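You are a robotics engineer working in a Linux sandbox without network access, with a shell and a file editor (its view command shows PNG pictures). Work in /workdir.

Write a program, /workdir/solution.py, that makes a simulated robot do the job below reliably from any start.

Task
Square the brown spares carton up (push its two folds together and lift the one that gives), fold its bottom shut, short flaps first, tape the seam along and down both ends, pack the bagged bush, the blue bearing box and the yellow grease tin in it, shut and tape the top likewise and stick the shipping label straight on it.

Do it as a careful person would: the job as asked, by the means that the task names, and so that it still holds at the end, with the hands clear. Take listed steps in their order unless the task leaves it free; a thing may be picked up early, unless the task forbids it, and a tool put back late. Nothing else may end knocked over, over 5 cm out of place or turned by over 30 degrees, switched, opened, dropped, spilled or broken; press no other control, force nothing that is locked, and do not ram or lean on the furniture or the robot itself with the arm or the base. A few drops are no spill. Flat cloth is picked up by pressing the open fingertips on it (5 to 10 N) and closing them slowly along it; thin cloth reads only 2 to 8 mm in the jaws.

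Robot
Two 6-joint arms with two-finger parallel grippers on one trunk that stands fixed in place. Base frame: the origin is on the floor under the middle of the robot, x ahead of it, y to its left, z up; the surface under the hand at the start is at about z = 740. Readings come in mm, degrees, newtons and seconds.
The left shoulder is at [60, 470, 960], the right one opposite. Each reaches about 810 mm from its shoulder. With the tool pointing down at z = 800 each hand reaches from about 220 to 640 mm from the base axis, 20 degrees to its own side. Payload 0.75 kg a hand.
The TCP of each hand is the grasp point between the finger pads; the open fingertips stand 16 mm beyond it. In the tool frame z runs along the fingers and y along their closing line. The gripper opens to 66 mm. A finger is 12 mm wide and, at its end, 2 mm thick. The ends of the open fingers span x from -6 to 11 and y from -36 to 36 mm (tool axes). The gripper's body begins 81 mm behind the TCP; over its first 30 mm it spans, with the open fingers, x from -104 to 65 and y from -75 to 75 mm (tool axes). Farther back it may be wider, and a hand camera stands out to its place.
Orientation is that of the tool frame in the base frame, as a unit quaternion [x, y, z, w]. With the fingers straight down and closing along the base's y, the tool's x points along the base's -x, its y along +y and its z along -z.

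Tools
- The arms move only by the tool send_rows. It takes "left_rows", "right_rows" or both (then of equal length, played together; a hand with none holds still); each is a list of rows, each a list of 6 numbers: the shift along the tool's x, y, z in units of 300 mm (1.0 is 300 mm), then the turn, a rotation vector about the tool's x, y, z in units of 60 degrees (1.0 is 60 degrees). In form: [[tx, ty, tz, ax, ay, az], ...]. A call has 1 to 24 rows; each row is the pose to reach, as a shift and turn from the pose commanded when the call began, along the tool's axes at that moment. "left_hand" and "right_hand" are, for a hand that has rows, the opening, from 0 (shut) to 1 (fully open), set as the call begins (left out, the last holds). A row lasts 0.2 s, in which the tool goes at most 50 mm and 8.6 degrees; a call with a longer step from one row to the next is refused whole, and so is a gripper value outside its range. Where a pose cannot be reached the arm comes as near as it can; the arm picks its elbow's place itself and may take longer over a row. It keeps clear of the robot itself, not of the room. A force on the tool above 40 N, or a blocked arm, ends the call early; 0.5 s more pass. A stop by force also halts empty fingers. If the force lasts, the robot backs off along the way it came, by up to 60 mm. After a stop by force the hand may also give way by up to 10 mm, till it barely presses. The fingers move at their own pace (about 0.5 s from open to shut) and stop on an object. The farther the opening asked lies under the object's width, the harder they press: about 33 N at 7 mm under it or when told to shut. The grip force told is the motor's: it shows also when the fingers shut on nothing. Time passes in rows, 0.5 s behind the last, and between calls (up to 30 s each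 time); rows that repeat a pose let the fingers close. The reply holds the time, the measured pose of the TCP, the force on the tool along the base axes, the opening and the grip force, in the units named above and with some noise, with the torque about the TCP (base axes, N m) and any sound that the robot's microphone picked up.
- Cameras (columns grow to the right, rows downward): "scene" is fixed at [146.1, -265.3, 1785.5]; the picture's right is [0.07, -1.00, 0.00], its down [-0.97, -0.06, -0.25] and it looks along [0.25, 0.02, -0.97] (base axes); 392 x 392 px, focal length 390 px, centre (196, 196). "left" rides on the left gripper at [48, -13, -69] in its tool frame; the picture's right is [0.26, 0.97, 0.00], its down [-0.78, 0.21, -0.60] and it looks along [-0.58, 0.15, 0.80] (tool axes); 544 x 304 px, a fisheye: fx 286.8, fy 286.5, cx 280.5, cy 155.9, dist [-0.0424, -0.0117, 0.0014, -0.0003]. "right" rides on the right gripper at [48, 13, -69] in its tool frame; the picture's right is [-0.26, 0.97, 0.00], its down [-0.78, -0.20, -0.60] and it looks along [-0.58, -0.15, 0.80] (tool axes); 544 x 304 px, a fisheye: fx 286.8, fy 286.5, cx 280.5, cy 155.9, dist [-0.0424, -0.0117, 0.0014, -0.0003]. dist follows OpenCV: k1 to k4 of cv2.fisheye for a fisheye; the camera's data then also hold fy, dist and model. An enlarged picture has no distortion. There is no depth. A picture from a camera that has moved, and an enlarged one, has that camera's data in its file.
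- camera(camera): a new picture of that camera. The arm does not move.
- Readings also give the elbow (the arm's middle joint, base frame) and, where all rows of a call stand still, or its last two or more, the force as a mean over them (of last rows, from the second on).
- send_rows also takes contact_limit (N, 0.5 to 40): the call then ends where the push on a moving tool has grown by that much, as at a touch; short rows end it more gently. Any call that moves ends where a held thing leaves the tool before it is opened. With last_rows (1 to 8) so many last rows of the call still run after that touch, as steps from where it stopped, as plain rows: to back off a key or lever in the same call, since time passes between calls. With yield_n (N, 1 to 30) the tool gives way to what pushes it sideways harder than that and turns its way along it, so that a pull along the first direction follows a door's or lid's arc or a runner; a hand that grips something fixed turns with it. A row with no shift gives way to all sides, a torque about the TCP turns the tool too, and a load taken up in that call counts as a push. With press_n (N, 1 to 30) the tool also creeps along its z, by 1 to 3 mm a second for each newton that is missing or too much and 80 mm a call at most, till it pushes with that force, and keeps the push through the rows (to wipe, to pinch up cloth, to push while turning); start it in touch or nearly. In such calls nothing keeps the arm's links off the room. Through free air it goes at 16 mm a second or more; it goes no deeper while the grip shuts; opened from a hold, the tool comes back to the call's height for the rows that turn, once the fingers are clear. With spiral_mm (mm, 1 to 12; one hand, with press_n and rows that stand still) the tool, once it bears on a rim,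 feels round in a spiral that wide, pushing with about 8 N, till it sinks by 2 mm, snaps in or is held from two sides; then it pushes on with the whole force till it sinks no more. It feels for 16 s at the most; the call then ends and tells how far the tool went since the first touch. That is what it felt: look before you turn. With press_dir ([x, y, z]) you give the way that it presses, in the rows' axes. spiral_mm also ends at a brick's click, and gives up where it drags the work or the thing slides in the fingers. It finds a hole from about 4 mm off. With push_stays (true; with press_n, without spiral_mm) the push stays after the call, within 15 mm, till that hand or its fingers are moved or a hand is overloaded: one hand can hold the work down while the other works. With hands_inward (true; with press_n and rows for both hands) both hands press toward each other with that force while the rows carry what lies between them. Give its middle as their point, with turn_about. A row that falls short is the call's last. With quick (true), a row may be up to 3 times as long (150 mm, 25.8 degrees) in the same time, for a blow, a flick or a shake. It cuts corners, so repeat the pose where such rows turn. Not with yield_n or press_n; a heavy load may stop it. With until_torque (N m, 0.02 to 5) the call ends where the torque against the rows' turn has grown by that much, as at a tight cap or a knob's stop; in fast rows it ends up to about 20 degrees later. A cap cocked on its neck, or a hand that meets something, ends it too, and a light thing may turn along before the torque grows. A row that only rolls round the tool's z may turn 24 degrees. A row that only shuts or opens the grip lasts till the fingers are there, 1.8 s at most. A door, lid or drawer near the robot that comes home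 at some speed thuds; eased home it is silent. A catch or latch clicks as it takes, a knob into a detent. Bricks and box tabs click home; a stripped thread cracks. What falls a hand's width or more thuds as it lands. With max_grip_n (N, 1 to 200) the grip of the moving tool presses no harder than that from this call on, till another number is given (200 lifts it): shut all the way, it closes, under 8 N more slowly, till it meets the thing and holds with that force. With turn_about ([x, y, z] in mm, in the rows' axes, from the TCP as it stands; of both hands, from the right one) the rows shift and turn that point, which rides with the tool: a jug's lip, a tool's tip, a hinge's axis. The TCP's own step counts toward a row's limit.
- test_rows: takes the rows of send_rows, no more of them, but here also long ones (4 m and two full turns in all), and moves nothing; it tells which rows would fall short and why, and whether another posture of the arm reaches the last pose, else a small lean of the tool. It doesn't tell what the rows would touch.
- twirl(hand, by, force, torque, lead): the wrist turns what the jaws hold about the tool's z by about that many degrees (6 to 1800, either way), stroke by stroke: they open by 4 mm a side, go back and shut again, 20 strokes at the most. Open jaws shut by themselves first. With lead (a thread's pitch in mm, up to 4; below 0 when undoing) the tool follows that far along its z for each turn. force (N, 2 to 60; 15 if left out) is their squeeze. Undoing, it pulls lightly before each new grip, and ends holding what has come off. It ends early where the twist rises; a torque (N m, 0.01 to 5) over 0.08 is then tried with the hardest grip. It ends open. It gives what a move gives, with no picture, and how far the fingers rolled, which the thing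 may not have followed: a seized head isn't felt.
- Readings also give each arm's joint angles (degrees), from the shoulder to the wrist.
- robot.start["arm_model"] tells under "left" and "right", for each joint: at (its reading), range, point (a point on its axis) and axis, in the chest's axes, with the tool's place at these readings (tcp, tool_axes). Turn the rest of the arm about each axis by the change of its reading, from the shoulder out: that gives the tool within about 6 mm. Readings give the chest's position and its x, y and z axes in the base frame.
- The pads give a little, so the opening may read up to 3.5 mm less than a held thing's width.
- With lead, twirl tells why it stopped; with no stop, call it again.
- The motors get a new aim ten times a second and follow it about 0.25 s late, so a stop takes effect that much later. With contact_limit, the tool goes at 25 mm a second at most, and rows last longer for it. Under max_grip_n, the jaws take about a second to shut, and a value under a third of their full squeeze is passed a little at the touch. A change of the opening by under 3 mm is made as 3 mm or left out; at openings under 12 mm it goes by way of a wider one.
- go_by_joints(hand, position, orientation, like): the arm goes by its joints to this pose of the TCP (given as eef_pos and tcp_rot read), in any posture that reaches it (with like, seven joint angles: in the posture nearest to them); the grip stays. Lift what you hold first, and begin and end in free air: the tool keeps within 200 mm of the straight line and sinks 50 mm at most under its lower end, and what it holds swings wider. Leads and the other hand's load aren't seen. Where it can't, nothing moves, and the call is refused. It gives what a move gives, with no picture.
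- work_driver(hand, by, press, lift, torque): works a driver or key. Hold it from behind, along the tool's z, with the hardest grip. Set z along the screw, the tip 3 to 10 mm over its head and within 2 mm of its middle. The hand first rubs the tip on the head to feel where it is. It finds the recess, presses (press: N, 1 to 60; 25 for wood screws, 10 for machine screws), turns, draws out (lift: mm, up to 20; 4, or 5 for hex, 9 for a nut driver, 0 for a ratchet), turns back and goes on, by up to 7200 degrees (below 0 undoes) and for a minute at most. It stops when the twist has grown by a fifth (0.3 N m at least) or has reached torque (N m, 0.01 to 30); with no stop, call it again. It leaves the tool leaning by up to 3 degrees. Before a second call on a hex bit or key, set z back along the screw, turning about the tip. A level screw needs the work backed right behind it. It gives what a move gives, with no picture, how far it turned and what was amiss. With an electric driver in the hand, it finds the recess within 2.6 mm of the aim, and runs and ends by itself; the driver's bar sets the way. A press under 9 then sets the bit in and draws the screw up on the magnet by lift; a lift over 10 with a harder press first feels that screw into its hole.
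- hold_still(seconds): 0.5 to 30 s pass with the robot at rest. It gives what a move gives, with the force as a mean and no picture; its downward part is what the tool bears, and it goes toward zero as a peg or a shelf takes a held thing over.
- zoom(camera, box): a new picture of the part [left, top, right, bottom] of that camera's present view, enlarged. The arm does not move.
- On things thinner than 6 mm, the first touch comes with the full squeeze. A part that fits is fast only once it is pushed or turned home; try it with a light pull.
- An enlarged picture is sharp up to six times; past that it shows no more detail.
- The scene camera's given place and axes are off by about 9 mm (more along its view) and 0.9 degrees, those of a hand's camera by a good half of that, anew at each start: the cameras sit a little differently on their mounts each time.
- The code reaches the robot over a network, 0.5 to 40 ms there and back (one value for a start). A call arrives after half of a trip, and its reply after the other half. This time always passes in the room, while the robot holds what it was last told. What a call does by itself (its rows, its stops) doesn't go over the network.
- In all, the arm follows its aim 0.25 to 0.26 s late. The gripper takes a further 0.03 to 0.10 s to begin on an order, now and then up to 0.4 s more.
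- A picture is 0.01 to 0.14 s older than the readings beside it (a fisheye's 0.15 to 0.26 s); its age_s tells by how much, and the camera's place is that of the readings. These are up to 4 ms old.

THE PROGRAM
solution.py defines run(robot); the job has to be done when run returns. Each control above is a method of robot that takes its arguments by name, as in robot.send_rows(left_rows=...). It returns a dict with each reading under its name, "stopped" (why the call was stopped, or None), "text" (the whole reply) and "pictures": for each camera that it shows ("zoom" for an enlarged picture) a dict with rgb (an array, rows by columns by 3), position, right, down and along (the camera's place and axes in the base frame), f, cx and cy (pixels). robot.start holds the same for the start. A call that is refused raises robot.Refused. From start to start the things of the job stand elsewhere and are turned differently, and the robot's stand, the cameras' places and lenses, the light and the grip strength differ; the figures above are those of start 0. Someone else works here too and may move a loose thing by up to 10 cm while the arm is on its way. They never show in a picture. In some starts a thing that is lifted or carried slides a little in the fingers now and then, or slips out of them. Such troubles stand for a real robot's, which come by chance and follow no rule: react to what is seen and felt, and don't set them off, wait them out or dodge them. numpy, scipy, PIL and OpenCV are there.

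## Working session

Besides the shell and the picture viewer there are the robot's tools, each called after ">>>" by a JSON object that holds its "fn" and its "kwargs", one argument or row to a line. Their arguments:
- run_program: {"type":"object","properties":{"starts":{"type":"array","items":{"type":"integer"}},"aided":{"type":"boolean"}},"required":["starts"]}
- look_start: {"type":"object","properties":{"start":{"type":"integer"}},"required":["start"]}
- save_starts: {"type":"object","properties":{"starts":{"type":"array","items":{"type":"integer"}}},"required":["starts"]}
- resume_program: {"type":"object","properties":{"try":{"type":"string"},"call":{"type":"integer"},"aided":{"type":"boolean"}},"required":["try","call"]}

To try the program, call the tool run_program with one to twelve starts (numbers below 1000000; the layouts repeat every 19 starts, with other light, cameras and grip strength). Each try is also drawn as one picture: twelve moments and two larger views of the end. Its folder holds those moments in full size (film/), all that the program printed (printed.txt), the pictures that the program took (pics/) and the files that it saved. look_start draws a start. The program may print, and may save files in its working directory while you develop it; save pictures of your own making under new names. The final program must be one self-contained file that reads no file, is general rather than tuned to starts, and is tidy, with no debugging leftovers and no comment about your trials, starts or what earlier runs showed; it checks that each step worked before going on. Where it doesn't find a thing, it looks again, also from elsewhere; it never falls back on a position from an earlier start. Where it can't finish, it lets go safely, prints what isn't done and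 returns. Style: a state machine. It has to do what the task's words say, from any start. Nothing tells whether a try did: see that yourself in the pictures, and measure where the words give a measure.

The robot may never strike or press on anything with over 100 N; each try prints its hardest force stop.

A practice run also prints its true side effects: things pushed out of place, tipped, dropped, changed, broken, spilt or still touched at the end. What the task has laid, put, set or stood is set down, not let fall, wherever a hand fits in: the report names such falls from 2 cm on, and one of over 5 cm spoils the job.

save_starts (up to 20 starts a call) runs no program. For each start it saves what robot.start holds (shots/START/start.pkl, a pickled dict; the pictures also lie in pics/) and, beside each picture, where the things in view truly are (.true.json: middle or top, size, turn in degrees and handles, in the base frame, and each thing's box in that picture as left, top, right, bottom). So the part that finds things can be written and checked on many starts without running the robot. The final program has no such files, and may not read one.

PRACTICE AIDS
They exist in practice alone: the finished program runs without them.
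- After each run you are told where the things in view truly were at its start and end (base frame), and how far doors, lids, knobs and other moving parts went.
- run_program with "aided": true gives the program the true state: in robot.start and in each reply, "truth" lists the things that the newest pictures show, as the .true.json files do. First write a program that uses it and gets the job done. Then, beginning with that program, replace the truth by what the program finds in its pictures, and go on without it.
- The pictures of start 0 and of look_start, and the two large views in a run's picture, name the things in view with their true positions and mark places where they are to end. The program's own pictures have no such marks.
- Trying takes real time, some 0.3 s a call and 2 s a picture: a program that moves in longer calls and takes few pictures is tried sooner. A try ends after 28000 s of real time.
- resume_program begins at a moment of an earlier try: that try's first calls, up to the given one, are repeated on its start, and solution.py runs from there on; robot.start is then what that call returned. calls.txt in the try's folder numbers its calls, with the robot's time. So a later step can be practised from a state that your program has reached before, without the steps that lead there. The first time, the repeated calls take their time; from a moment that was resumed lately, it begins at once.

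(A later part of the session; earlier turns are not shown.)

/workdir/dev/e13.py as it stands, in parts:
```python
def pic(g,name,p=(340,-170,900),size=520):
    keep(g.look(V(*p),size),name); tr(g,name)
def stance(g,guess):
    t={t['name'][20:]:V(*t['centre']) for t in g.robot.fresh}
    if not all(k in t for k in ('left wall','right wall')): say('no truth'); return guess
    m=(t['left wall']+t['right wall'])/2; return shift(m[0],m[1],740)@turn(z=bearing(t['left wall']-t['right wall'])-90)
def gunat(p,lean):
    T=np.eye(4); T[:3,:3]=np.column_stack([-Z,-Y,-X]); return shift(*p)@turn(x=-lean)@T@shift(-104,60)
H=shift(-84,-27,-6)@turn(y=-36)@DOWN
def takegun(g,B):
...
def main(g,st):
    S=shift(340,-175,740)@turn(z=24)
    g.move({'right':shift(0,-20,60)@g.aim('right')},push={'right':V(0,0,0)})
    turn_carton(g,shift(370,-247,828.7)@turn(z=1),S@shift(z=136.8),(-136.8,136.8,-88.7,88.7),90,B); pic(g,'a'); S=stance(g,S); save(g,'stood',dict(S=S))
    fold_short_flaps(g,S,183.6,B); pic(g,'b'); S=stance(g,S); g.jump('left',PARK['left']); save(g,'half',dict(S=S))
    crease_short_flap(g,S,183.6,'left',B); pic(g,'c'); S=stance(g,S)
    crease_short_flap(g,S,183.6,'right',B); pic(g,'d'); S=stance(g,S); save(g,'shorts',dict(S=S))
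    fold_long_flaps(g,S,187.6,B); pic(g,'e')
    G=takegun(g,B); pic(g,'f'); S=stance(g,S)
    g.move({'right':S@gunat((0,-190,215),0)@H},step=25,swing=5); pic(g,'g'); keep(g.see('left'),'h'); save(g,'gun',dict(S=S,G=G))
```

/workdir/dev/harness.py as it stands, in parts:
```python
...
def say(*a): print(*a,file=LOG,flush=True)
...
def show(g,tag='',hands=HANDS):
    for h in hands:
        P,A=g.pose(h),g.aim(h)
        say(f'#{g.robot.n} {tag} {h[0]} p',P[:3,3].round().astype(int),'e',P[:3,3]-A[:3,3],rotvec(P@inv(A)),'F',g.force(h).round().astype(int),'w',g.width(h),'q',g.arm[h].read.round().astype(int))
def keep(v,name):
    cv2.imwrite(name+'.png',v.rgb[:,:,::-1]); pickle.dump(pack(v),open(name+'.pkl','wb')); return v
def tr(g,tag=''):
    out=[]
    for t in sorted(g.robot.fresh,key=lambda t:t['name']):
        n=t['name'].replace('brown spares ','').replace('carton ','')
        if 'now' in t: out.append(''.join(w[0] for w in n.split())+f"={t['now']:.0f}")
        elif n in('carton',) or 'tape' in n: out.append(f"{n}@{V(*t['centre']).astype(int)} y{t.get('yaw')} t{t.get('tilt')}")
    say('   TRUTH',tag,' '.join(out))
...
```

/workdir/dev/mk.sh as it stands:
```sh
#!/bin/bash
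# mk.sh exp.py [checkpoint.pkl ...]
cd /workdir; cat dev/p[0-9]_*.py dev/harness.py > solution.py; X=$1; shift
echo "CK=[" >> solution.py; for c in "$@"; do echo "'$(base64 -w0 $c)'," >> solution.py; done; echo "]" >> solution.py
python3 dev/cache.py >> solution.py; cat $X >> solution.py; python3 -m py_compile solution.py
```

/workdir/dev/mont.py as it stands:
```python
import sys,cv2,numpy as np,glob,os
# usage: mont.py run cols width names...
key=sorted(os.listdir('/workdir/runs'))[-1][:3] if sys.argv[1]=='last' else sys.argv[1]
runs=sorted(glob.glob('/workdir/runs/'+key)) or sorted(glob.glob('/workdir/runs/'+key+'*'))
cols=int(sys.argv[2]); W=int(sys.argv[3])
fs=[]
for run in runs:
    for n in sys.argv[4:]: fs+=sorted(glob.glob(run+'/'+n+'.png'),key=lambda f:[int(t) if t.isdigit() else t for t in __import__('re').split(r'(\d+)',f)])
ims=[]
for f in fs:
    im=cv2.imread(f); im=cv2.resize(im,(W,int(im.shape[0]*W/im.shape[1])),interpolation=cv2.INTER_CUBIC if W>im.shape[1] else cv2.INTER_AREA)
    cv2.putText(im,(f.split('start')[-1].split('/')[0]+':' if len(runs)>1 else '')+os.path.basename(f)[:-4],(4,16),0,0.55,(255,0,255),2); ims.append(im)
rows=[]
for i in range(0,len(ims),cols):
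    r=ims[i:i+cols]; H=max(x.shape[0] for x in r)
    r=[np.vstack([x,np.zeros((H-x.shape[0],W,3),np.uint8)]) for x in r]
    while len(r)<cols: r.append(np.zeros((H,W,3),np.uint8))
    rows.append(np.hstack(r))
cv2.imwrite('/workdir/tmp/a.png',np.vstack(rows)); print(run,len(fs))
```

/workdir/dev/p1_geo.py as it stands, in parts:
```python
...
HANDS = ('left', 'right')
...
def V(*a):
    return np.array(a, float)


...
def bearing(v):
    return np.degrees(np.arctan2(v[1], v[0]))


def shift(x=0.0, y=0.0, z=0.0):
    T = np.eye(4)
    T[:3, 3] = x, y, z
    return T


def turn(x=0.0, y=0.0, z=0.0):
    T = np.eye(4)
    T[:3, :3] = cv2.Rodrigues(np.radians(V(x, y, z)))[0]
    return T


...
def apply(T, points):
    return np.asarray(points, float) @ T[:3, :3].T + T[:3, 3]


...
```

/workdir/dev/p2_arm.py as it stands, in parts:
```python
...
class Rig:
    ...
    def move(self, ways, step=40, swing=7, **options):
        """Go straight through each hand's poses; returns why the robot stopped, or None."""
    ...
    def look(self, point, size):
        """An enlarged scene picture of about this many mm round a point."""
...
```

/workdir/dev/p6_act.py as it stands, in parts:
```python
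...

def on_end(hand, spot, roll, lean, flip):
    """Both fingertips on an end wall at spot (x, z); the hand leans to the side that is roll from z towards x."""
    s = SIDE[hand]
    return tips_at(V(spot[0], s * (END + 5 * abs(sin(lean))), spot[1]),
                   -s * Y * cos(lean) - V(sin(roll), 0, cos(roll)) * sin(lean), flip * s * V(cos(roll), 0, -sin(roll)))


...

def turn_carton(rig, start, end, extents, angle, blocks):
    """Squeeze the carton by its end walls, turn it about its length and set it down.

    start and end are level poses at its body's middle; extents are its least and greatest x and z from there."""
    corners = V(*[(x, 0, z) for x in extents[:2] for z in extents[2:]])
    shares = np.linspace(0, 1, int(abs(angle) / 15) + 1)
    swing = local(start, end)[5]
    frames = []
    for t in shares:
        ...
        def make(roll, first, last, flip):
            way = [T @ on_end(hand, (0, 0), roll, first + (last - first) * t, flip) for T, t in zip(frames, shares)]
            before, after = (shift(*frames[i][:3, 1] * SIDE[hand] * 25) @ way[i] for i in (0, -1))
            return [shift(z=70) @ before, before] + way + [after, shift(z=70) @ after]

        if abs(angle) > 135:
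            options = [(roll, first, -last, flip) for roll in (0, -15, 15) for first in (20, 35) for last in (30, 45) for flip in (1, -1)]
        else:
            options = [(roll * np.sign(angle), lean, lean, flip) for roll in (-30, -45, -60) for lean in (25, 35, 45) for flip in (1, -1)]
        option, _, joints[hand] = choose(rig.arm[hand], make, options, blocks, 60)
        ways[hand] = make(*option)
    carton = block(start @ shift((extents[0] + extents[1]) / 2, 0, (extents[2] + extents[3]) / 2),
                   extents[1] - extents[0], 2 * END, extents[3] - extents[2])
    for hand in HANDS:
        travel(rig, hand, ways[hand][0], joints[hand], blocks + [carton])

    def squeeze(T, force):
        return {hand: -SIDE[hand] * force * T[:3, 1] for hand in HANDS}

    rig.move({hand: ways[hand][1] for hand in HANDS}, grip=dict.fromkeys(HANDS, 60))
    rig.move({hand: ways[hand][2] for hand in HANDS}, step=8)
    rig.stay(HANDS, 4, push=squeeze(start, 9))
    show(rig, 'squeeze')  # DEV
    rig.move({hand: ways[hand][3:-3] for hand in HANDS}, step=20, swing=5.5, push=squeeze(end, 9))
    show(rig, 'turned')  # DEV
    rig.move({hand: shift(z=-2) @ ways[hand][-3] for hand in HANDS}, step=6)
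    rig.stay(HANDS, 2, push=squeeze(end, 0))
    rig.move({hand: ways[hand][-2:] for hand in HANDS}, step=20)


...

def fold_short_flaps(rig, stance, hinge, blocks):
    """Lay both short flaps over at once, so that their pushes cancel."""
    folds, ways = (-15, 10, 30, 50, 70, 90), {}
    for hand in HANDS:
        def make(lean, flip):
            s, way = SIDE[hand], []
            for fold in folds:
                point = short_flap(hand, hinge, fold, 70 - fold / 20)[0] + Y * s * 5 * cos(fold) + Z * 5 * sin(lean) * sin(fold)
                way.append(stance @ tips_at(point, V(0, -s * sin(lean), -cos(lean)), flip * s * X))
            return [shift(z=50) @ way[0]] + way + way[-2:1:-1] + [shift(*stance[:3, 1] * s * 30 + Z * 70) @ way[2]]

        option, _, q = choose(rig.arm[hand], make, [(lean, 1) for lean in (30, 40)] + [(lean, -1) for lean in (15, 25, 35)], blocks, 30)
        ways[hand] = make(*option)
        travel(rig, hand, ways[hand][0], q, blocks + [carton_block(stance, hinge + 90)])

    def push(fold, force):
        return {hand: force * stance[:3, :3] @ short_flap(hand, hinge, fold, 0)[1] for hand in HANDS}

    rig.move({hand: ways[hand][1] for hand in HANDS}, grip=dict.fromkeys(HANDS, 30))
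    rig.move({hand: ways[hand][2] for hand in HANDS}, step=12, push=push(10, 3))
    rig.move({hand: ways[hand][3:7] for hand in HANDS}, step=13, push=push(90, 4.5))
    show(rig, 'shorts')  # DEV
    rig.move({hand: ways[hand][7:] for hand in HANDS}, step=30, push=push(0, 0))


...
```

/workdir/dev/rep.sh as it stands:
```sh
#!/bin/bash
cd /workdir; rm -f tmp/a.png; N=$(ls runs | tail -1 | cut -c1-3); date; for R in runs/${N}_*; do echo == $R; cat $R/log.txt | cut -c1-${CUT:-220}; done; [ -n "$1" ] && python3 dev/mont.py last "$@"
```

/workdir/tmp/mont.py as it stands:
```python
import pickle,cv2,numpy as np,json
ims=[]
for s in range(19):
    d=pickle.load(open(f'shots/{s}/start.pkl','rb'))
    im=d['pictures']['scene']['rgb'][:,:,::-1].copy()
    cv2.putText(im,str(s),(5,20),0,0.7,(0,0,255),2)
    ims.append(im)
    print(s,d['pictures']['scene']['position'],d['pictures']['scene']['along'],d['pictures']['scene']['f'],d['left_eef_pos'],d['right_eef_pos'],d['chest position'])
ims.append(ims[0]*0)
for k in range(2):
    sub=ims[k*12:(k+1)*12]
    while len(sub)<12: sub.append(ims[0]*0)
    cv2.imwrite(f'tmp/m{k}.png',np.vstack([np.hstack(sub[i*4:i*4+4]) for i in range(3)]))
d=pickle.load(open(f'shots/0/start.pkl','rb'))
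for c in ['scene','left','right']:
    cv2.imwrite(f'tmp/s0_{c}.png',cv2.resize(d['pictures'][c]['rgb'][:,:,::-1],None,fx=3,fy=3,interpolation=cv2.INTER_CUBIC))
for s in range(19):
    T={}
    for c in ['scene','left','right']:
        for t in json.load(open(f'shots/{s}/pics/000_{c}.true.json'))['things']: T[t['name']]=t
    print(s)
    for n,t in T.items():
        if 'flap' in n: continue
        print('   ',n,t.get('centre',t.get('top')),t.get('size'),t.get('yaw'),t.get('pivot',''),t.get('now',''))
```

View /workdir/tmp/a.png

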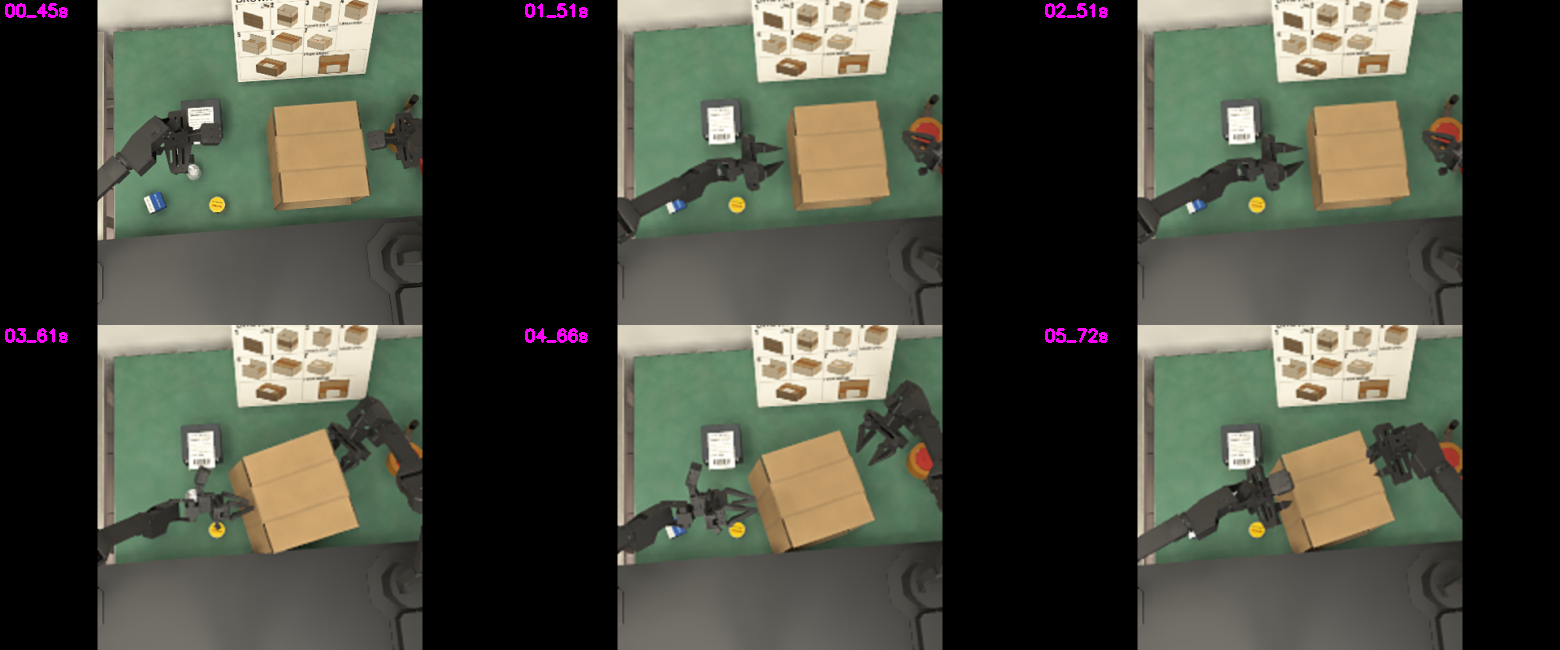

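```bash
cd /workdir && python3 - <<'E'
import re
h=open('dev/harness.py').read()
h+='''def pic(g,name,p=(340,-170,900),size=520):
    keep(g.look(V(*p),size),name); tr(g,name)
def stance(g,guess):
    t={t['name'][20:]:V(*t['centre']) for t in g.robot.fresh if 'centre' in t}
    if not all(k in t for k in ('left wall','right wall')): say('no truth'); return guess
    m=(t['left wall']+t['right wall'])/2; return shift(m[0],m[1],740)@turn(z=bearing(t['left wall']-t['right wall'])-90)
def walls(g):
    say('   WALLS',*[f"{t['name'][20:]}={V(*t['centre'])}" for t in g.robot.fresh if t['name'].endswith('wall') and 'centre' in t])
'''
open('dev/harness.py','w').write(h)
e=open('dev/e13.py').read()
e=e[e.index('def gunat'):]
open('dev/e13.py','w').write(e)
p=open('dev/p6_act.py').read()
p=p.replace("""    rig.move({hand: ways[hand][3:-3] for hand in HANDS}, step=20, swing=5.5, push=squeeze(end, 9))
    show(rig, 'turned')  # DEV
""","""    for i, T in enumerate(frames[1:-1], 3):
        rig.move({hand: ways[hand][i] for hand in HANDS}, step=20, swing=5.5, push=squeeze(T, 9))
        show(rig, 'turn'); pic(rig, 't%d' % i); walls(rig); say('   want', apply(T, V([0, 121.85, 0], [0, -121.85, 0])).ravel())  # DEV
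""")
open('dev/p6_act.py','w').write(p)
open('dev/e14.py','w').write(e[:e.index('    fold_short_flaps')])
E
dev/mk.sh dev/e14.py runs/019_start13/ck_sq.pkl && python3 dev/dry.py 13
```

```text
resumed 0.0
CHOSE left [-30.  25.  25.   1.] 39 [ 56.  35.  94. -50. -27.   7.]
CHOSE right [-60.  45.  45.  -1.] 51 [-25.   6. 152.  95.  64. -44.]
no truth
CHECKPOINT stood call 59 t 23.300000000000004
t 23 calls 25
```

>>> {"fn": "resume_program", "kwargs": {
  "try": "019_start13",
  "call": 34,
  "aided": true
}}

```text
start 13: the program ran to its end; ended at 69 s after 25 calls; force stops 0; side effects: none; picture: runs/033_start13/film.png
truly, at the start (base frame, mm): brown spares carton middle [370.0, -145.0, 742.0], turned -90.0 degrees; bagged bush middle [369.0, 117.0, 760.0], turned 138.0 degrees; brown spares carton inside top [325.0, -145.0, 828.0], turned -90.0 degrees; blue bearing box middle [284.0, 238.0, 751.0], turned -159.0 degrees; yellow grease tin middle [261.0, 49.0, 755.0], turned -103.0 degrees; shipping label middle [500.0, 80.0, 815.0], turned -90.0 degrees; label feeder middle [526.0, 80.0, 777.0], turned -90.0 degrees; brown spares carton left bottom flap middle [280.0, -110.0, 749.0], turned to 0.0 degrees (shut 90.0, open 0.0); brown spares carton left wall middle [370.0, -110.0, 749.0], turned to 2.0 degrees (shut 90.0, open 0.0); brown spares carton front bottom flap middle [276.0, -145.0, 742.0], turned to 0.0 degrees (shut 90.0, open 0.0); brown spares carton left top flap middle [460.0, -110.0, 749.0], turned to 0.0 degrees (shut 90.0, open 0.0); brown spares carton back bottom flap middle [276.0, -315.0, 752.0], turned to 0.0 degrees (shut 90.0, open 0.0); brown spares carton back wall middle [370.0, -315.0, 752.0],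 turned to 178.0 degrees (shut 90.0, open 0.0); brown spares carton front top flap middle [464.0, -145.0, 742.0], turned to 0.0 degrees (shut 90.0, open 0.0); brown spares carton back top flap middle [464.0, -315.0, 752.0], turned to 0.0 degrees (shut 90.0, open 0.0)
truly, at the end (base frame, mm): brown spares carton middle [227.0, -217.0, 876.0], turned -80.0 degrees; bagged bush middle [369.0, 117.0, 760.0], turned 138.0 degrees; brown spares carton inside top [313.0, -202.0, 921.0], turned -80.0 degrees; blue bearing box middle [284.0, 238.0, 751.0], turned -159.0 degrees; yellow grease tin middle [261.0, 49.0, 755.0], turned -103.0 degrees; shipping label middle [500.0, 80.0, 815.0], turned -90.0 degrees; brown spares carton left bottom flap middle [289.0, -70.0, 966.0], turned to 0.0 degrees (shut 90.0, open 0.0); brown spares carton right bottom flap middle [331.0, -310.0, 966.0], turned to 0.2 degrees (shut 90.0, open 0.0); brown spares carton left wall middle [289.0, -70.0, 876.0], turned to 98.3 degrees (shut 90.0, open 0.0); brown spares carton right wall middle [331.0, -310.0, 876.0], turned to 98.3 degrees (shut 90.0, open 0.0); brown spares carton back bottom flap middle [392.0, -163.0, 970.0], turned to 0.0 degrees (shut 90.0, open 0.0); brown spares carton left top flap middle [289.0, -70.0, 787.0], turned to 0.0 degrees (shut 90.0, open 0.0); brown spares carton back wall middle [392.0, -163.0, 876.0], turned to 81.7 degrees (shut 90.0, open 0.0); brown spares carton right top flap middle [331.0, -310.0, 787.0], turned to -0.0 degrees (shut 90.0, open 0.0); brown spares carton front bottom flap middle [228.0, -217.0, 970.0], turned to 0.5 degrees (shut 90.0, open 0.0); brown spares carton back top flap middle [392.0, -163.0, 783.0], turned to 0.0 degrees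 (shut 90.0, open 0.0)
truly, parts that move: brown spares carton left bottom flap turns from 90 (shut) to 0 (open) degrees: 0 at the start, 0 to 0 on the way, 0 at the end; brown spares carton left wall turns from 90 (shut) to 0 (open) degrees: 2 at the start, 2 to 105 on the way, 98.3 at the end; brown spares carton front bottom flap turns from 90 (shut) to 0 (open) degrees: 0 at the start, 0 to 0.5 on the way, 0.5 at the end; brown spares carton left top flap turns from 90 (shut) to 0 (open) degrees: 0 at the start, 0 to 0 on the way, 0 at the end; brown spares carton back bottom flap turns from 90 (shut) to 0 (open) degrees: 0 at the start, 0 to 0 on the way, 0 at the end; brown spares carton back wall turns from 90 (shut) to 0 (open) degrees: 178 at the start, 75 to 178 on the way, 81.7 at the end; brown spares carton front top flap turns from 90 (shut) to 0 (open) degrees: 0 at the start, 0 to 0.4 on the way, 0.4 at the end; brown spares carton back top flap turns from 90 (shut) to 0 (open) degrees: 0 at the start, 0 to 0 on the way, 0 at the end
```

```bash
cd /workdir && dev/rep.sh 4 390 't?' a
```

```text
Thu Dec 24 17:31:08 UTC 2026
== runs/033_start13
resumed 0.5
CHOSE left [-30.  25.  25.   1.] 39 [ 56.  35.  94. -50. -27.   7.]
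CHOSE right [-60.  45.  45.  -1.] 51 [-25.   6. 152.  95.  64. -44.]
#41 squeeze l p [ 366 -109  842] e [ 3.4 -1.   5.2] [-0.2 -0.5  0.3] F [-1 10 -1] w 59.9 q [ 58  47  87 -40 -30  -4]
#41 squeeze r p [ 363 -389  831] e [-1.1 -1.4 -2. ] [ 0.6  0.7 -0.6] F [ 2 -9 -2] w 59.9 q [-19  27 152 110  68 -65]
#42 turn l p [ 367 -110  858] e [ 3.7 -1.9  1. ] [-0.3 -0.3 -0. ] F [ 2  6 -3] w 59.9 q [ 58  45  87 -43 -28   0]
#42 turn r p [ 367 -390  855] e [ 2.1 -2.5  1.6] [ 0.2 -0.  -0.8] F [  2 -10  -3] w 59.9 q [-19  20 153 108  66 -60]
   TRUTH t3 carton@[ 373 -248  758] y-88.0 t0 bbf=0 btf=0 bw=92 fbf=0 ftf=0 lbf=0 ltf=0 lw=88 rbf=0 rtf=-0 rw=88
   WALLS left wall=[ 369. -129.  845.] right wall=[ 378. -372.  845.] back wall=[ 374. -253.  932.]
   want [ 367.9 -125.2  848.7  372.1 -368.8  848.7]
#44 turn l p [352 -98 900] e [ 0.9 -1.8  4.8] [-0.2 -0.5  0.1] F [ 2  4 -2] w 59.9 q [ 58  37  91 -58 -25  30]
#44 turn r p [ 370 -376  893] e [-0.1  0.1  0.5] [-0.2 -0.5  0.4] F [ 1 -7 -2] w 59.9 q [-14   5 146  87  55 -20]
   TRUTH t4 carton@[ 337 -240  789] y-87.0 t17 bbf=0 btf=0 bw=82 fbf=0 lbf=0 ltf=0 lw=98 rbf=0 rtf=-0 rw=98
   WALLS left wall=[ 353. -117.  888.] right wall=[ 366. -358.  858.] back wall=[ 382. -236.  957.]
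   want [ 354.7 -113.6  886.1  375.3 -356.4  886.1]
#46 turn l p [341 -88 925] e [ 2.4 -2.4  1.5] [-0.2 -0.   0.3] F [ 1  4 -2] w 60.2 q [ 57  32  93 -71 -26  58]
#46 turn r p [ 376 -364  923] e [-0.6 -0.9  1. ] [-0.2 -0.4  0.5] F [ 1 -6 -3] w 60.2 q [ -9   0 135  65  58  15]
   TRUTH t5 carton@[ 307 -236  827] y-85.0 t31 bbf=0 btf=0 bw=82 fbf=0 lbf=0 ltf=0 lw=98 rbf=0 rtf=-0 rw=98
   WALLS left wall=[ 340. -107.  914.] right wall=[ 361. -349.  890.] back wall=[ 394. -220.  977.]
   want [ 341.6 -102.5  913.9  378.4 -343.5  913.9]
#48 turn l p [330 -76 939] e [ 2.4 -0.9  0.9] [-0.1  0.2  0.4] F [ 2  3 -2] w 60.2 q [ 56  29  96 -74 -29  76]
#48 turn r p [ 381 -348  937] e [-2.1  0.6 -1.2] [0.2 0.1 0.9] F [ 0 -5 -1] w 60.2 q [ -4   4 123  51  67  39]
   TRUTH t6 carton@[ 282 -231  860] y-83.0 t46 bbf=0 btf=0 bw=82 fbf=0 lbf=0 ltf=0 lw=98 rbf=0 rtf=-0 rw=98
   WALLS left wall=[327. -96. 931.] right wall=[ 358. -337.  910.] back wall=[ 402. -202.  981.]
   want [ 328.6  -92.   929.5  381.4 -330.   929.5]
#50 turn l p [319 -63 941] e [3.8 1.4 1.5] [-0.2  0.2  0.5] F [ 2  3 -1] w 60.2 q [ 55  27 101 -68 -34  84]
#50 turn r p [ 388 -332  939] e [-2.   2.1 -1.6] [0.3 0.3 0.4] F [-1 -6 -1] w 60.2 q [  0  11 112  43  77  56]
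   TRUTH t7 carton@[ 264 -226  885] y-80.0 t61 bbf=0 btf=0 bw=82 fbf=0 lbf=0 ltf=0 lw=98 rbf=0 rtf=-0 rw=98
   WALLS left wall=[316. -84. 936.] right wall=[ 357. -324.  919.] back wall=[ 409. -183.  970.]
   want [ 315.7  -82.1  931.5  384.3 -315.9  931.5]
#52 turn l p [310 -54 935] e [6.9 0.1 8.2] [-0.5 -0.2  0.8] F [0 4 0] w 60.2 q [ 55  28 105 -57 -40  87]
#52 turn r p [ 392 -315  927] e [-4.1  3.2 -1.9] [0.5 0.  0.9] F [-2 -6  0] w 60.2 q [  5  21 101  38  87  68]
   TRUTH t8 carton@[ 247 -225  881] y-82.0 t68 bbf=0 btf=0 bw=76 fbf=0 lbf=0 ltf=0 lw=104 rbf=0 rtf=-0 rw=104
   WALLS left wall=[305. -77. 928.] right wall=[ 340. -317.  902.] back wall=[ 397. -170.  949.]
   want [ 303.   -72.6  920.1  387.  -301.4  920.1]
#54 turn l p [301 -43 905] e [9.6 2.1 3.7] [0.  0.  1.1] F [0 4 0] w 60.2 q [ 55  32 110 -46 -50  89]
#54 turn r p [ 398 -298  904] e [-3.6  4.  -1. ] [1.  0.1 0.8] F [-2 -6 -1] w 60.2 q [ 9 32 89 36 97 79]
   TRUTH t9 carton@[ 241 -223  885] y-79.0 t82 bbf=0 btf=0 bw=76 fbf=0 lbf=0 ltf=0 lw=104 rbf=0 rtf=-0 rw=104
   WALLS left wall=[295. -67. 903.] right wall=[ 342. -306.  893.] back wall=[ 396. -151.  910.]
   want [ 290.4  -63.7  896.8  389.6 -286.3  896.8]
   TRUTH a carton@[ 227 -217  876] y-80.0 t90 bbf=0 btf=0 bw=82 fbf=0 lbf=0 ltf=0 lw=98 rbf=0 rtf=-0 rw=98
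CHECKPOINT stood call 59 t 69.0
/workdir/runs/033_start13 8
```

View /workdir/tmp/a.png

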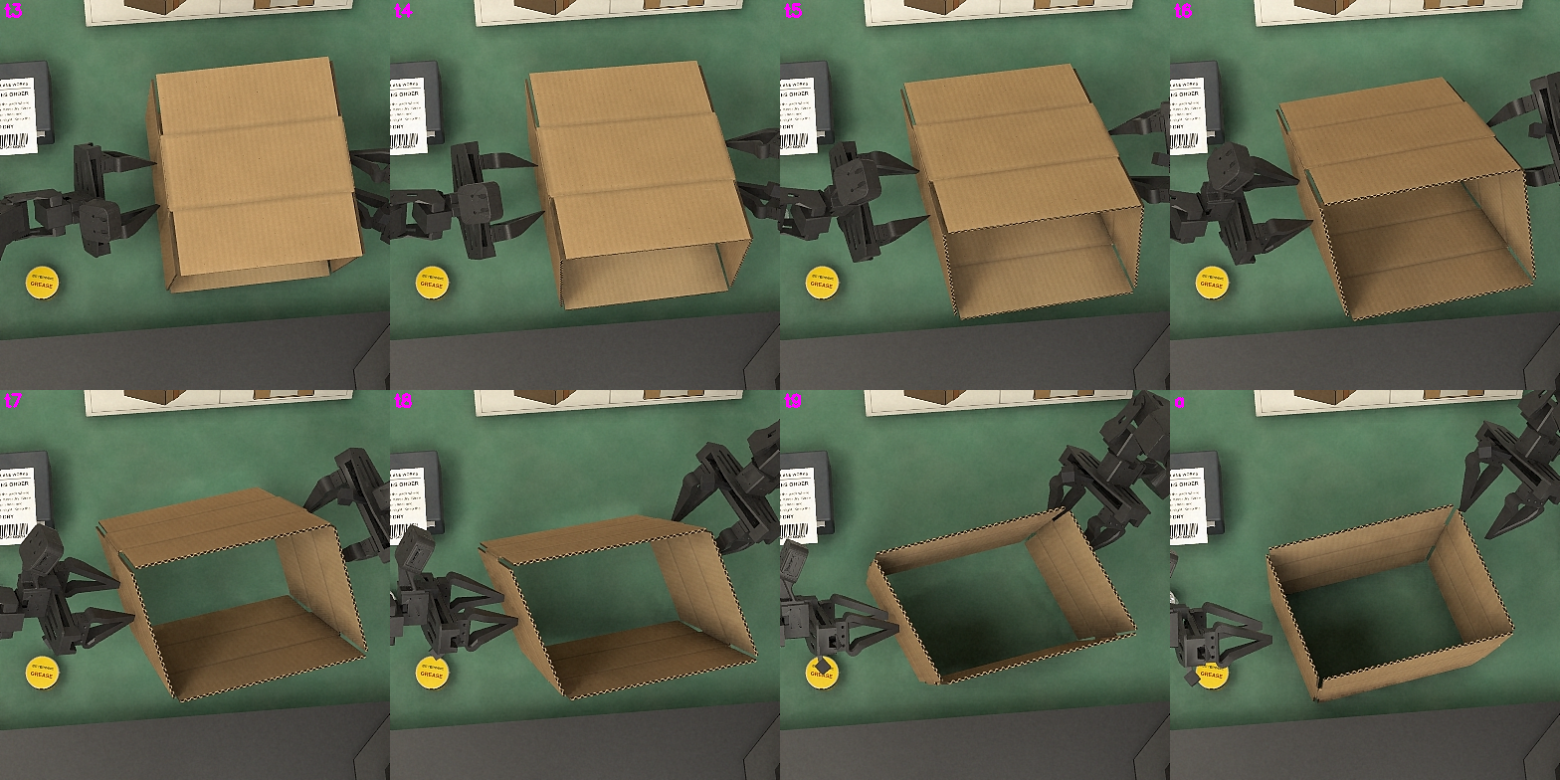

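```bash
cd /workdir && python3 - <<'E'
p=open('dev/p6_act.py').read()
p=p.replace("""    for i, T in enumerate(frames[1:-1], 3):
        rig.move({hand: ways[hand][i] for hand in HANDS}, step=20, swing=5.5, push=squeeze(T, 9))
        show(rig, 'turn'); pic(rig, 't%d' % i); walls(rig); say('   want', apply(T, V([0, 121.85, 0], [0, -121.85, 0])).ravel())  # DEV
""","""    rig.move({hand: ways[hand][3:-3] for hand in HANDS}, step=16, swing=4.5, push=squeeze(end, 14))
    show(rig, 'turned'); pic(rig, 't'); walls(rig); say('   want', apply(frames[-2], V([0, 121.85, 0], [0, -121.85, 0])).ravel())  # DEV
""")
p=p.replace("push=squeeze(start, 9)","push=squeeze(start, 14)")
p=p.replace("on_end(hand, (0, 0), roll","on_end(hand, spot, roll").replace("def turn_carton(rig, start, end, extents, angle, blocks):","def turn_carton(rig, start, end, extents, angle, spot, blocks):")
p=p.replace("for lean in (25, 35, 45) for flip","for lean in (15, 23, 30) for flip")
open('dev/p6_act.py','w').write(p)
e=open('dev/e13.py').read().replace("88.7,88.7),90,B)","88.7,88.7),90,(0,30),B)")
open('dev/e13.py','w').write(e)
E
dev/mk.sh dev/e13.py runs/019_start13/ck_sq.pkl && python3 dev/dry.py 13
```

```text
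resumed 0.0
CHOSE left [-60.  15.  15.   1.] 24 [ 56.  36.  98. -33. -43. -38.]
CHOSE right [-60.  30.  30.  -1.] 44 [-28.  10. 141.  80.  77. -34.]
no truth
CHECKPOINT stood call 48 t 22.0
CHOSE left [40.  1.] 20 [68. 12. 84. -2. 41.  2.]
CHOSE right [35. -1.] 18 [ 7.  7. 90. 32. 93. 72.]
no truth
CHECKPOINT half call 57 t 37.800000000000004
CHOSE right [1.] 20 [61. 23. 66. -1. 90. 37.]
no truth
CHOSE right [1.] 17 [28.  4. 92. -1. 83.  5.]
no truth
CHECKPOINT shorts call 73 t 60.00000000000001
CHOSE left [50.  1.] 12 [ 80.  36.  48. -14.  45.  18.]
CHOSE right [50.  1.] 31 [ 20.  27.  64.  49.  92. -93.]
no truth
CHECKPOINT gun call 98 t 100.80000000000001
t 101 calls 64
```

>>> {"fn": "resume_program", "kwargs": {
  "try": "019_start13",
  "call": 34,
  "aided": true
}}

```text
start 13: the program ran to its end; ended at 114 s after 47 calls; force stops 0; side effects: spares carton back bottom is still touched; spares carton front bottom is still touched; picture: runs/034_start13/film.png
truly, at the start (base frame, mm): brown spares carton middle [370.0, -145.0, 742.0], turned -90.0 degrees; bagged bush middle [369.0, 117.0, 760.0], turned 138.0 degrees; brown spares carton inside top [325.0, -145.0, 828.0], turned -90.0 degrees; blue bearing box middle [284.0, 238.0, 751.0], turned -159.0 degrees; yellow grease tin middle [261.0, 49.0, 755.0], turned -103.0 degrees; shipping label middle [500.0, 80.0, 815.0], turned -90.0 degrees; label feeder middle [526.0, 80.0, 777.0], turned -90.0 degrees; brown spares carton left bottom flap middle [280.0, -110.0, 749.0], turned to 0.0 degrees (shut 90.0, open 0.0); brown spares carton left wall middle [370.0, -110.0, 749.0], turned to 2.0 degrees (shut 90.0, open 0.0); brown spares carton front bottom flap middle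 [276.0, -145.0, 742.0], turned to 0.0 degrees (shut 90.0, open 0.0); brown spares carton left top flap middle [460.0, -110.0, 749.0], turned to 0.0 degrees (shut 90.0, open 0.0); brown spares carton back bottom flap middle [276.0, -315.0, 752.0], turned to 0.0 degrees (shut 90.0, open 0.0); brown spares carton back wall middle [370.0, -315.0, 752.0], turned to 178.0 degrees (shut 90.0, open 0.0); brown spares carton front top flap middle [464.0, -145.0, 742.0], turned to 0.0 degrees (shut 90.0, open 0.0); brown spares carton back top flap middle [464.0, -315.0, 752.0], turned to 0.0 degrees (shut 90.0, open 0.0)
truly, at the end (base frame, mm): brown spares carton middle [269.0, -210.0, 876.0], turned -70.0 degrees; bagged bush middle [369.0, 117.0, 760.0], turned 138.0 degrees; brown spares carton inside top [351.0, -180.0, 921.0], turned -70.0 degrees; blue bearing box middle [284.0, 238.0, 751.0], turned -159.0 degrees; yellow grease tin middle [261.0, 49.0, 755.0], turned -103.0 degrees; shipping label middle [500.0, 80.0, 815.0], turned -90.0 degrees; brown spares carton back bottom flap middle [391.0, -162.0, 927.0], turned to 90.3 degrees (shut 90.0, open 0.0); brown spares carton front bottom flap middle [310.0, -195.0, 927.0], turned to 90.3 degrees (shut 90.0, open 0.0); brown spares carton left bottom flap middle [324.0, -104.0, 923.0], turned to 90.2 degrees (shut 90.0, open 0.0); brown spares carton right bottom flap middle [376.0, -253.0, 923.0], turned to 90.2 degrees (shut 90.0, open 0.0); brown spares carton back wall middle [431.0, -148.0, 876.0], turned to 89.0 degrees (shut 90.0, open 0.0); brown spares carton left wall middle [309.0, -64.0, 876.0], turned to 91.0 degrees (shut 90.0, open 0.0); brown spares carton right wall middle [392.0, -293.0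, 876.0], turned to 91.0 degrees (shut 90.0, open 0.0); brown spares carton back top flap middle [432.0, -148.0, 783.0], turned to -0.2 degrees (shut 90.0, open 0.0); brown spares carton front top flap middle [270.0, -209.0, 783.0], turned to 1.1 degrees (shut 90.0, open 0.0); brown spares carton left top flap middle [309.0, -64.0, 786.0], turned to -0.0 degrees (shut 90.0, open 0.0)
truly, parts that move: brown spares carton left bottom flap turns from 90 (shut) to 0 (open) degrees: 0 at the start, 0 to 172 on the way, 90.2 at the end; brown spares carton left wall turns from 90 (shut) to 0 (open) degrees: 2 at the start, 2 to 92.1 on the way, 91 at the end; brown spares carton front bottom flap turns from 90 (shut) to 0 (open) degrees: 0 at the start, -1.5 to 90.3 on the way, 90.3 at the end; brown spares carton left top flap turns from 90 (shut) to 0 (open) degrees: 0 at the start, 0 to 0 on the way, -0 at the end; brown spares carton back bottom flap turns from 90 (shut) to 0 (open) degrees: 0 at the start, -1.5 to 90.3 on the way, 90.3 at the end; brown spares carton back wall turns from 90 (shut) to 0 (open) degrees: 178 at the start, 87.9 to 178 on the way, 89 at the end; brown spares carton front top flap turns from 90 (shut) to 0 (open) degrees: 0 at the start, -0.2 to 1.1 on the way, 1.1 at the end; brown spares carton back top flap turns from 90 (shut) to 0 (open) degrees: 0 at the start, -0.2 to 2 on the way, -0.2 at the end
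EXC
```

```bash
cd /workdir && CUT=170 dev/rep.sh 4 390 't' '[a-g]'
```

```text
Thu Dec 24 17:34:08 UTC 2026
== runs/034_start13
resumed 0.5
CHOSE left [-60.  15.  15.   1.] 24 [ 56.  36.  98. -33. -43. -38.]
CHOSE right [-60.  30.  30.  -1.] 44 [-28.  10. 141.  80.  77. -34.]
#41 squeeze l p [ 364 -109  868] e [ 2.2 -1.9  6.1] [-0.2 -0.8  0.1] F [-1 16  0] w 59.9 q [ 57  48  90 -28 -46 -44]
#41 squeeze r p [ 366 -390  860] e [-1.5 -1.2 -1.8] [-0.2  0.4 -0.3] F [  1 -14  -1] w 59.9 q [-23  26 143  89  74 -51]
#43 turned l p [316 -37 912] e [ 1.9 -3.   9. ] [-0.8 -1.  -0.1] F [-5 10  1] w 59.9 q [ 59  29 114 -23 -45  44]
#43 turned r p [ 427 -293  899] e [-0.3 -2.1 -2.5] [-0.2  0.3 -0.7] F [  1 -10  -2] w 59.9 q [  4  39  85  48 100  78]
   TRUTH t carton@[ 261 -209  904] y-64.0 t90 bbf=0 btf=0 bw=95 ftf=0 lbf=0 ltf=0 lw=85 rbf=0 rtf=-0 rw=85
   WALLS right wall=[ 395. -288.  897.] left wall=[289. -68. 912.] back wall=[ 423. -147.  904.]
   want [ 290.4  -63.7  896.8  389.6 -286.3  896.8]
   TRUTH a carton@[ 260 -211  876] y-64.0 t90 bbf=0 btf=0 bw=94 fbf=0 lbf=0 ltf=0 lw=86 rbf=0 rtf=-0 rw=86
CHECKPOINT stood call 48 t 66.5
CHOSE left [40.  1.] 20 [69. 13. 83. -5. 42.  7.]
CHOSE right [15. -1.] 18 [16.  5. 86. 14. 91. 81.]
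#55 shorts l p [ 312 -121  951] e [-1.6  0.4  6.1] [-0.2 -0.1 -0.2] F [-1  2  4] w 30.0 q [68 35 68 -5 35  6]
#55 shorts r p [ 370 -238  942] e [ 1.4 -4.8 -1.5] [-0.2  0.1 -0.4] F [2 0 5] w 30.2 q [ 29   9 104  15  67  88]
   TRUTH b carton@[ 267 -214  876] y-62.0 t90 bbf=-2 bw=92 fbf=-2 ftf=0 lbf=40 ltf=0 lw=88 rbf=44 rtf=-0 rw=88
CHECKPOINT half call 58 t 80.5
CHOSE right [1.] 20 [61. 22. 67. -1. 90. 33.]
#61 down r p [298 -89 922] e [-5.   0.8 -2.3] [-0.4 -0.   0.7] F [1 2 5] w 65.8 q [58 22 87 -1 71 30]
#62 pinch r p [299 -86 911] e [-0.3 -3.2 -2.3] [-0.5  0.1 -0. ] F [-2 -1  6] w 47.9 q [58 23 87 -1 70 31]
#63 pinch r p [298 -79 911] e [ 1.6 -1.8 -1.1] [-0.3 -0.2 -0.6] F [ 0 -2  3] w 28.8 q [59 24 86 -1 70 32]
#64 pinch r p [293 -71 911] e [ 0.9 -1.4 -1.1] [-0.3 -0.2 -0. ] F [-1 -4  0] w 6.7 q [60 25 84 -1 70 32]
   TRUTH c carton@[ 273 -211  876] y-60.0 t90 bbf=-0 btf=1 bw=92 fbf=-1 ftf=0 lbf=108 ltf=-0 lw=88 rbf=43 rw=88
CHOSE right [1.] 17 [28.  9. 87. -1. 84. -1.]
#69 down r p [ 400 -256  922] e [ 0.5 -3.8 -2.7] [-0.5  0.2 -0.3] F [ 2 -2  5] w 65.5 q [ 32  13 100  -1  66   4]
#70 pinch r p [ 402 -258  912] e [-1.5  0.6 -1.4] [-0.3  0.5  0.1] F [1 1 5] w 48.4 q [ 32  14 100  -1  65   3]
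  STOP #71 stopped in row 2 (right hand): the held thing left the tool; the commanded pose is now the measured one
#71 pinch r p [ 404 -259  911] e [0. 0. 0.] [ 0.  0. -0.] F [-1 -1  3] w 31.6 q [ 32  14 100  -1  65   2]
#72 pinch r p [ 412 -272  915] e [0.9 0.5 3.1] [ 0.2 -0.4  0.2] F [ 3  1 -1] w 7.3 q [ 29  14 101  -1  64   0]
   TRUTH d carton@[ 277 -220  876] y-59.0 t90 bbf=1 btf=1 bw=92 fbf=-1 ftf=0 lbf=90 lw=88 rbf=90 rtf=-0 rw=88
CHECKPOINT shorts call 74 t 102.7
CHOSE left [56.  1.] 28 [ 81.  40.  46. -26.  41.  32.]
CHOSE right [50.  1.] 34 [ 21.  36.  49.  49. 100. -92.]
#81 longs l p [ 331 -175  944] e [-0.6  1.8 -1.3] [0.3 0.1 0.2] F [ 0 -1  8] w 0.0 q [ 70  43  62 -27  19  31]
#81 longs r p [ 375 -177  946] e [ 0.3 -0.1 -0.7] [-0.2 -0.1  0.1] F [ 2  0 12] w 0.0 q [  22   21   98   50   77 -117]
Traceback (most recent call last):
  File "solution.py", line 958, in run
    try: main(*begin(robot))
         ~~~~^^^^^^^^^^^^^^^
  File "solution.py", line 997, in main
    fold_long_flaps(g,S,187.6,B); pic(g,'e')
    ~~~~~~~~~~~~~~~^^^^^^^^^^^^^
  File "solution.py", line 889, in fold_long_flaps
    rig.move({'left': ways['left'][5:2:-1] + [hold(-50, 40, 95), hold(-14, 80, 80)]}, step=25, push={'left': NO_PUSH})
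    ~~~~~~~~^^^^^^^^^^^^^^^^^^^^^^^^^^^^^^^^^^^^^^^^^^^^^^^^^^^^^^^^^^^^^^^^^^^^^^^^^^^^^^^^^^^^^^^^^^^^^^^^^^^^^^^^^^
  File "solution.py", line 233, in move
    raise Trouble(f'the {hand} hand cannot reach {T[:3, 3].round()}')
<run_path>.Trouble: the left hand cannot reach [ 287. -163. 1041.]

/workdir/runs/034_start13 5
```

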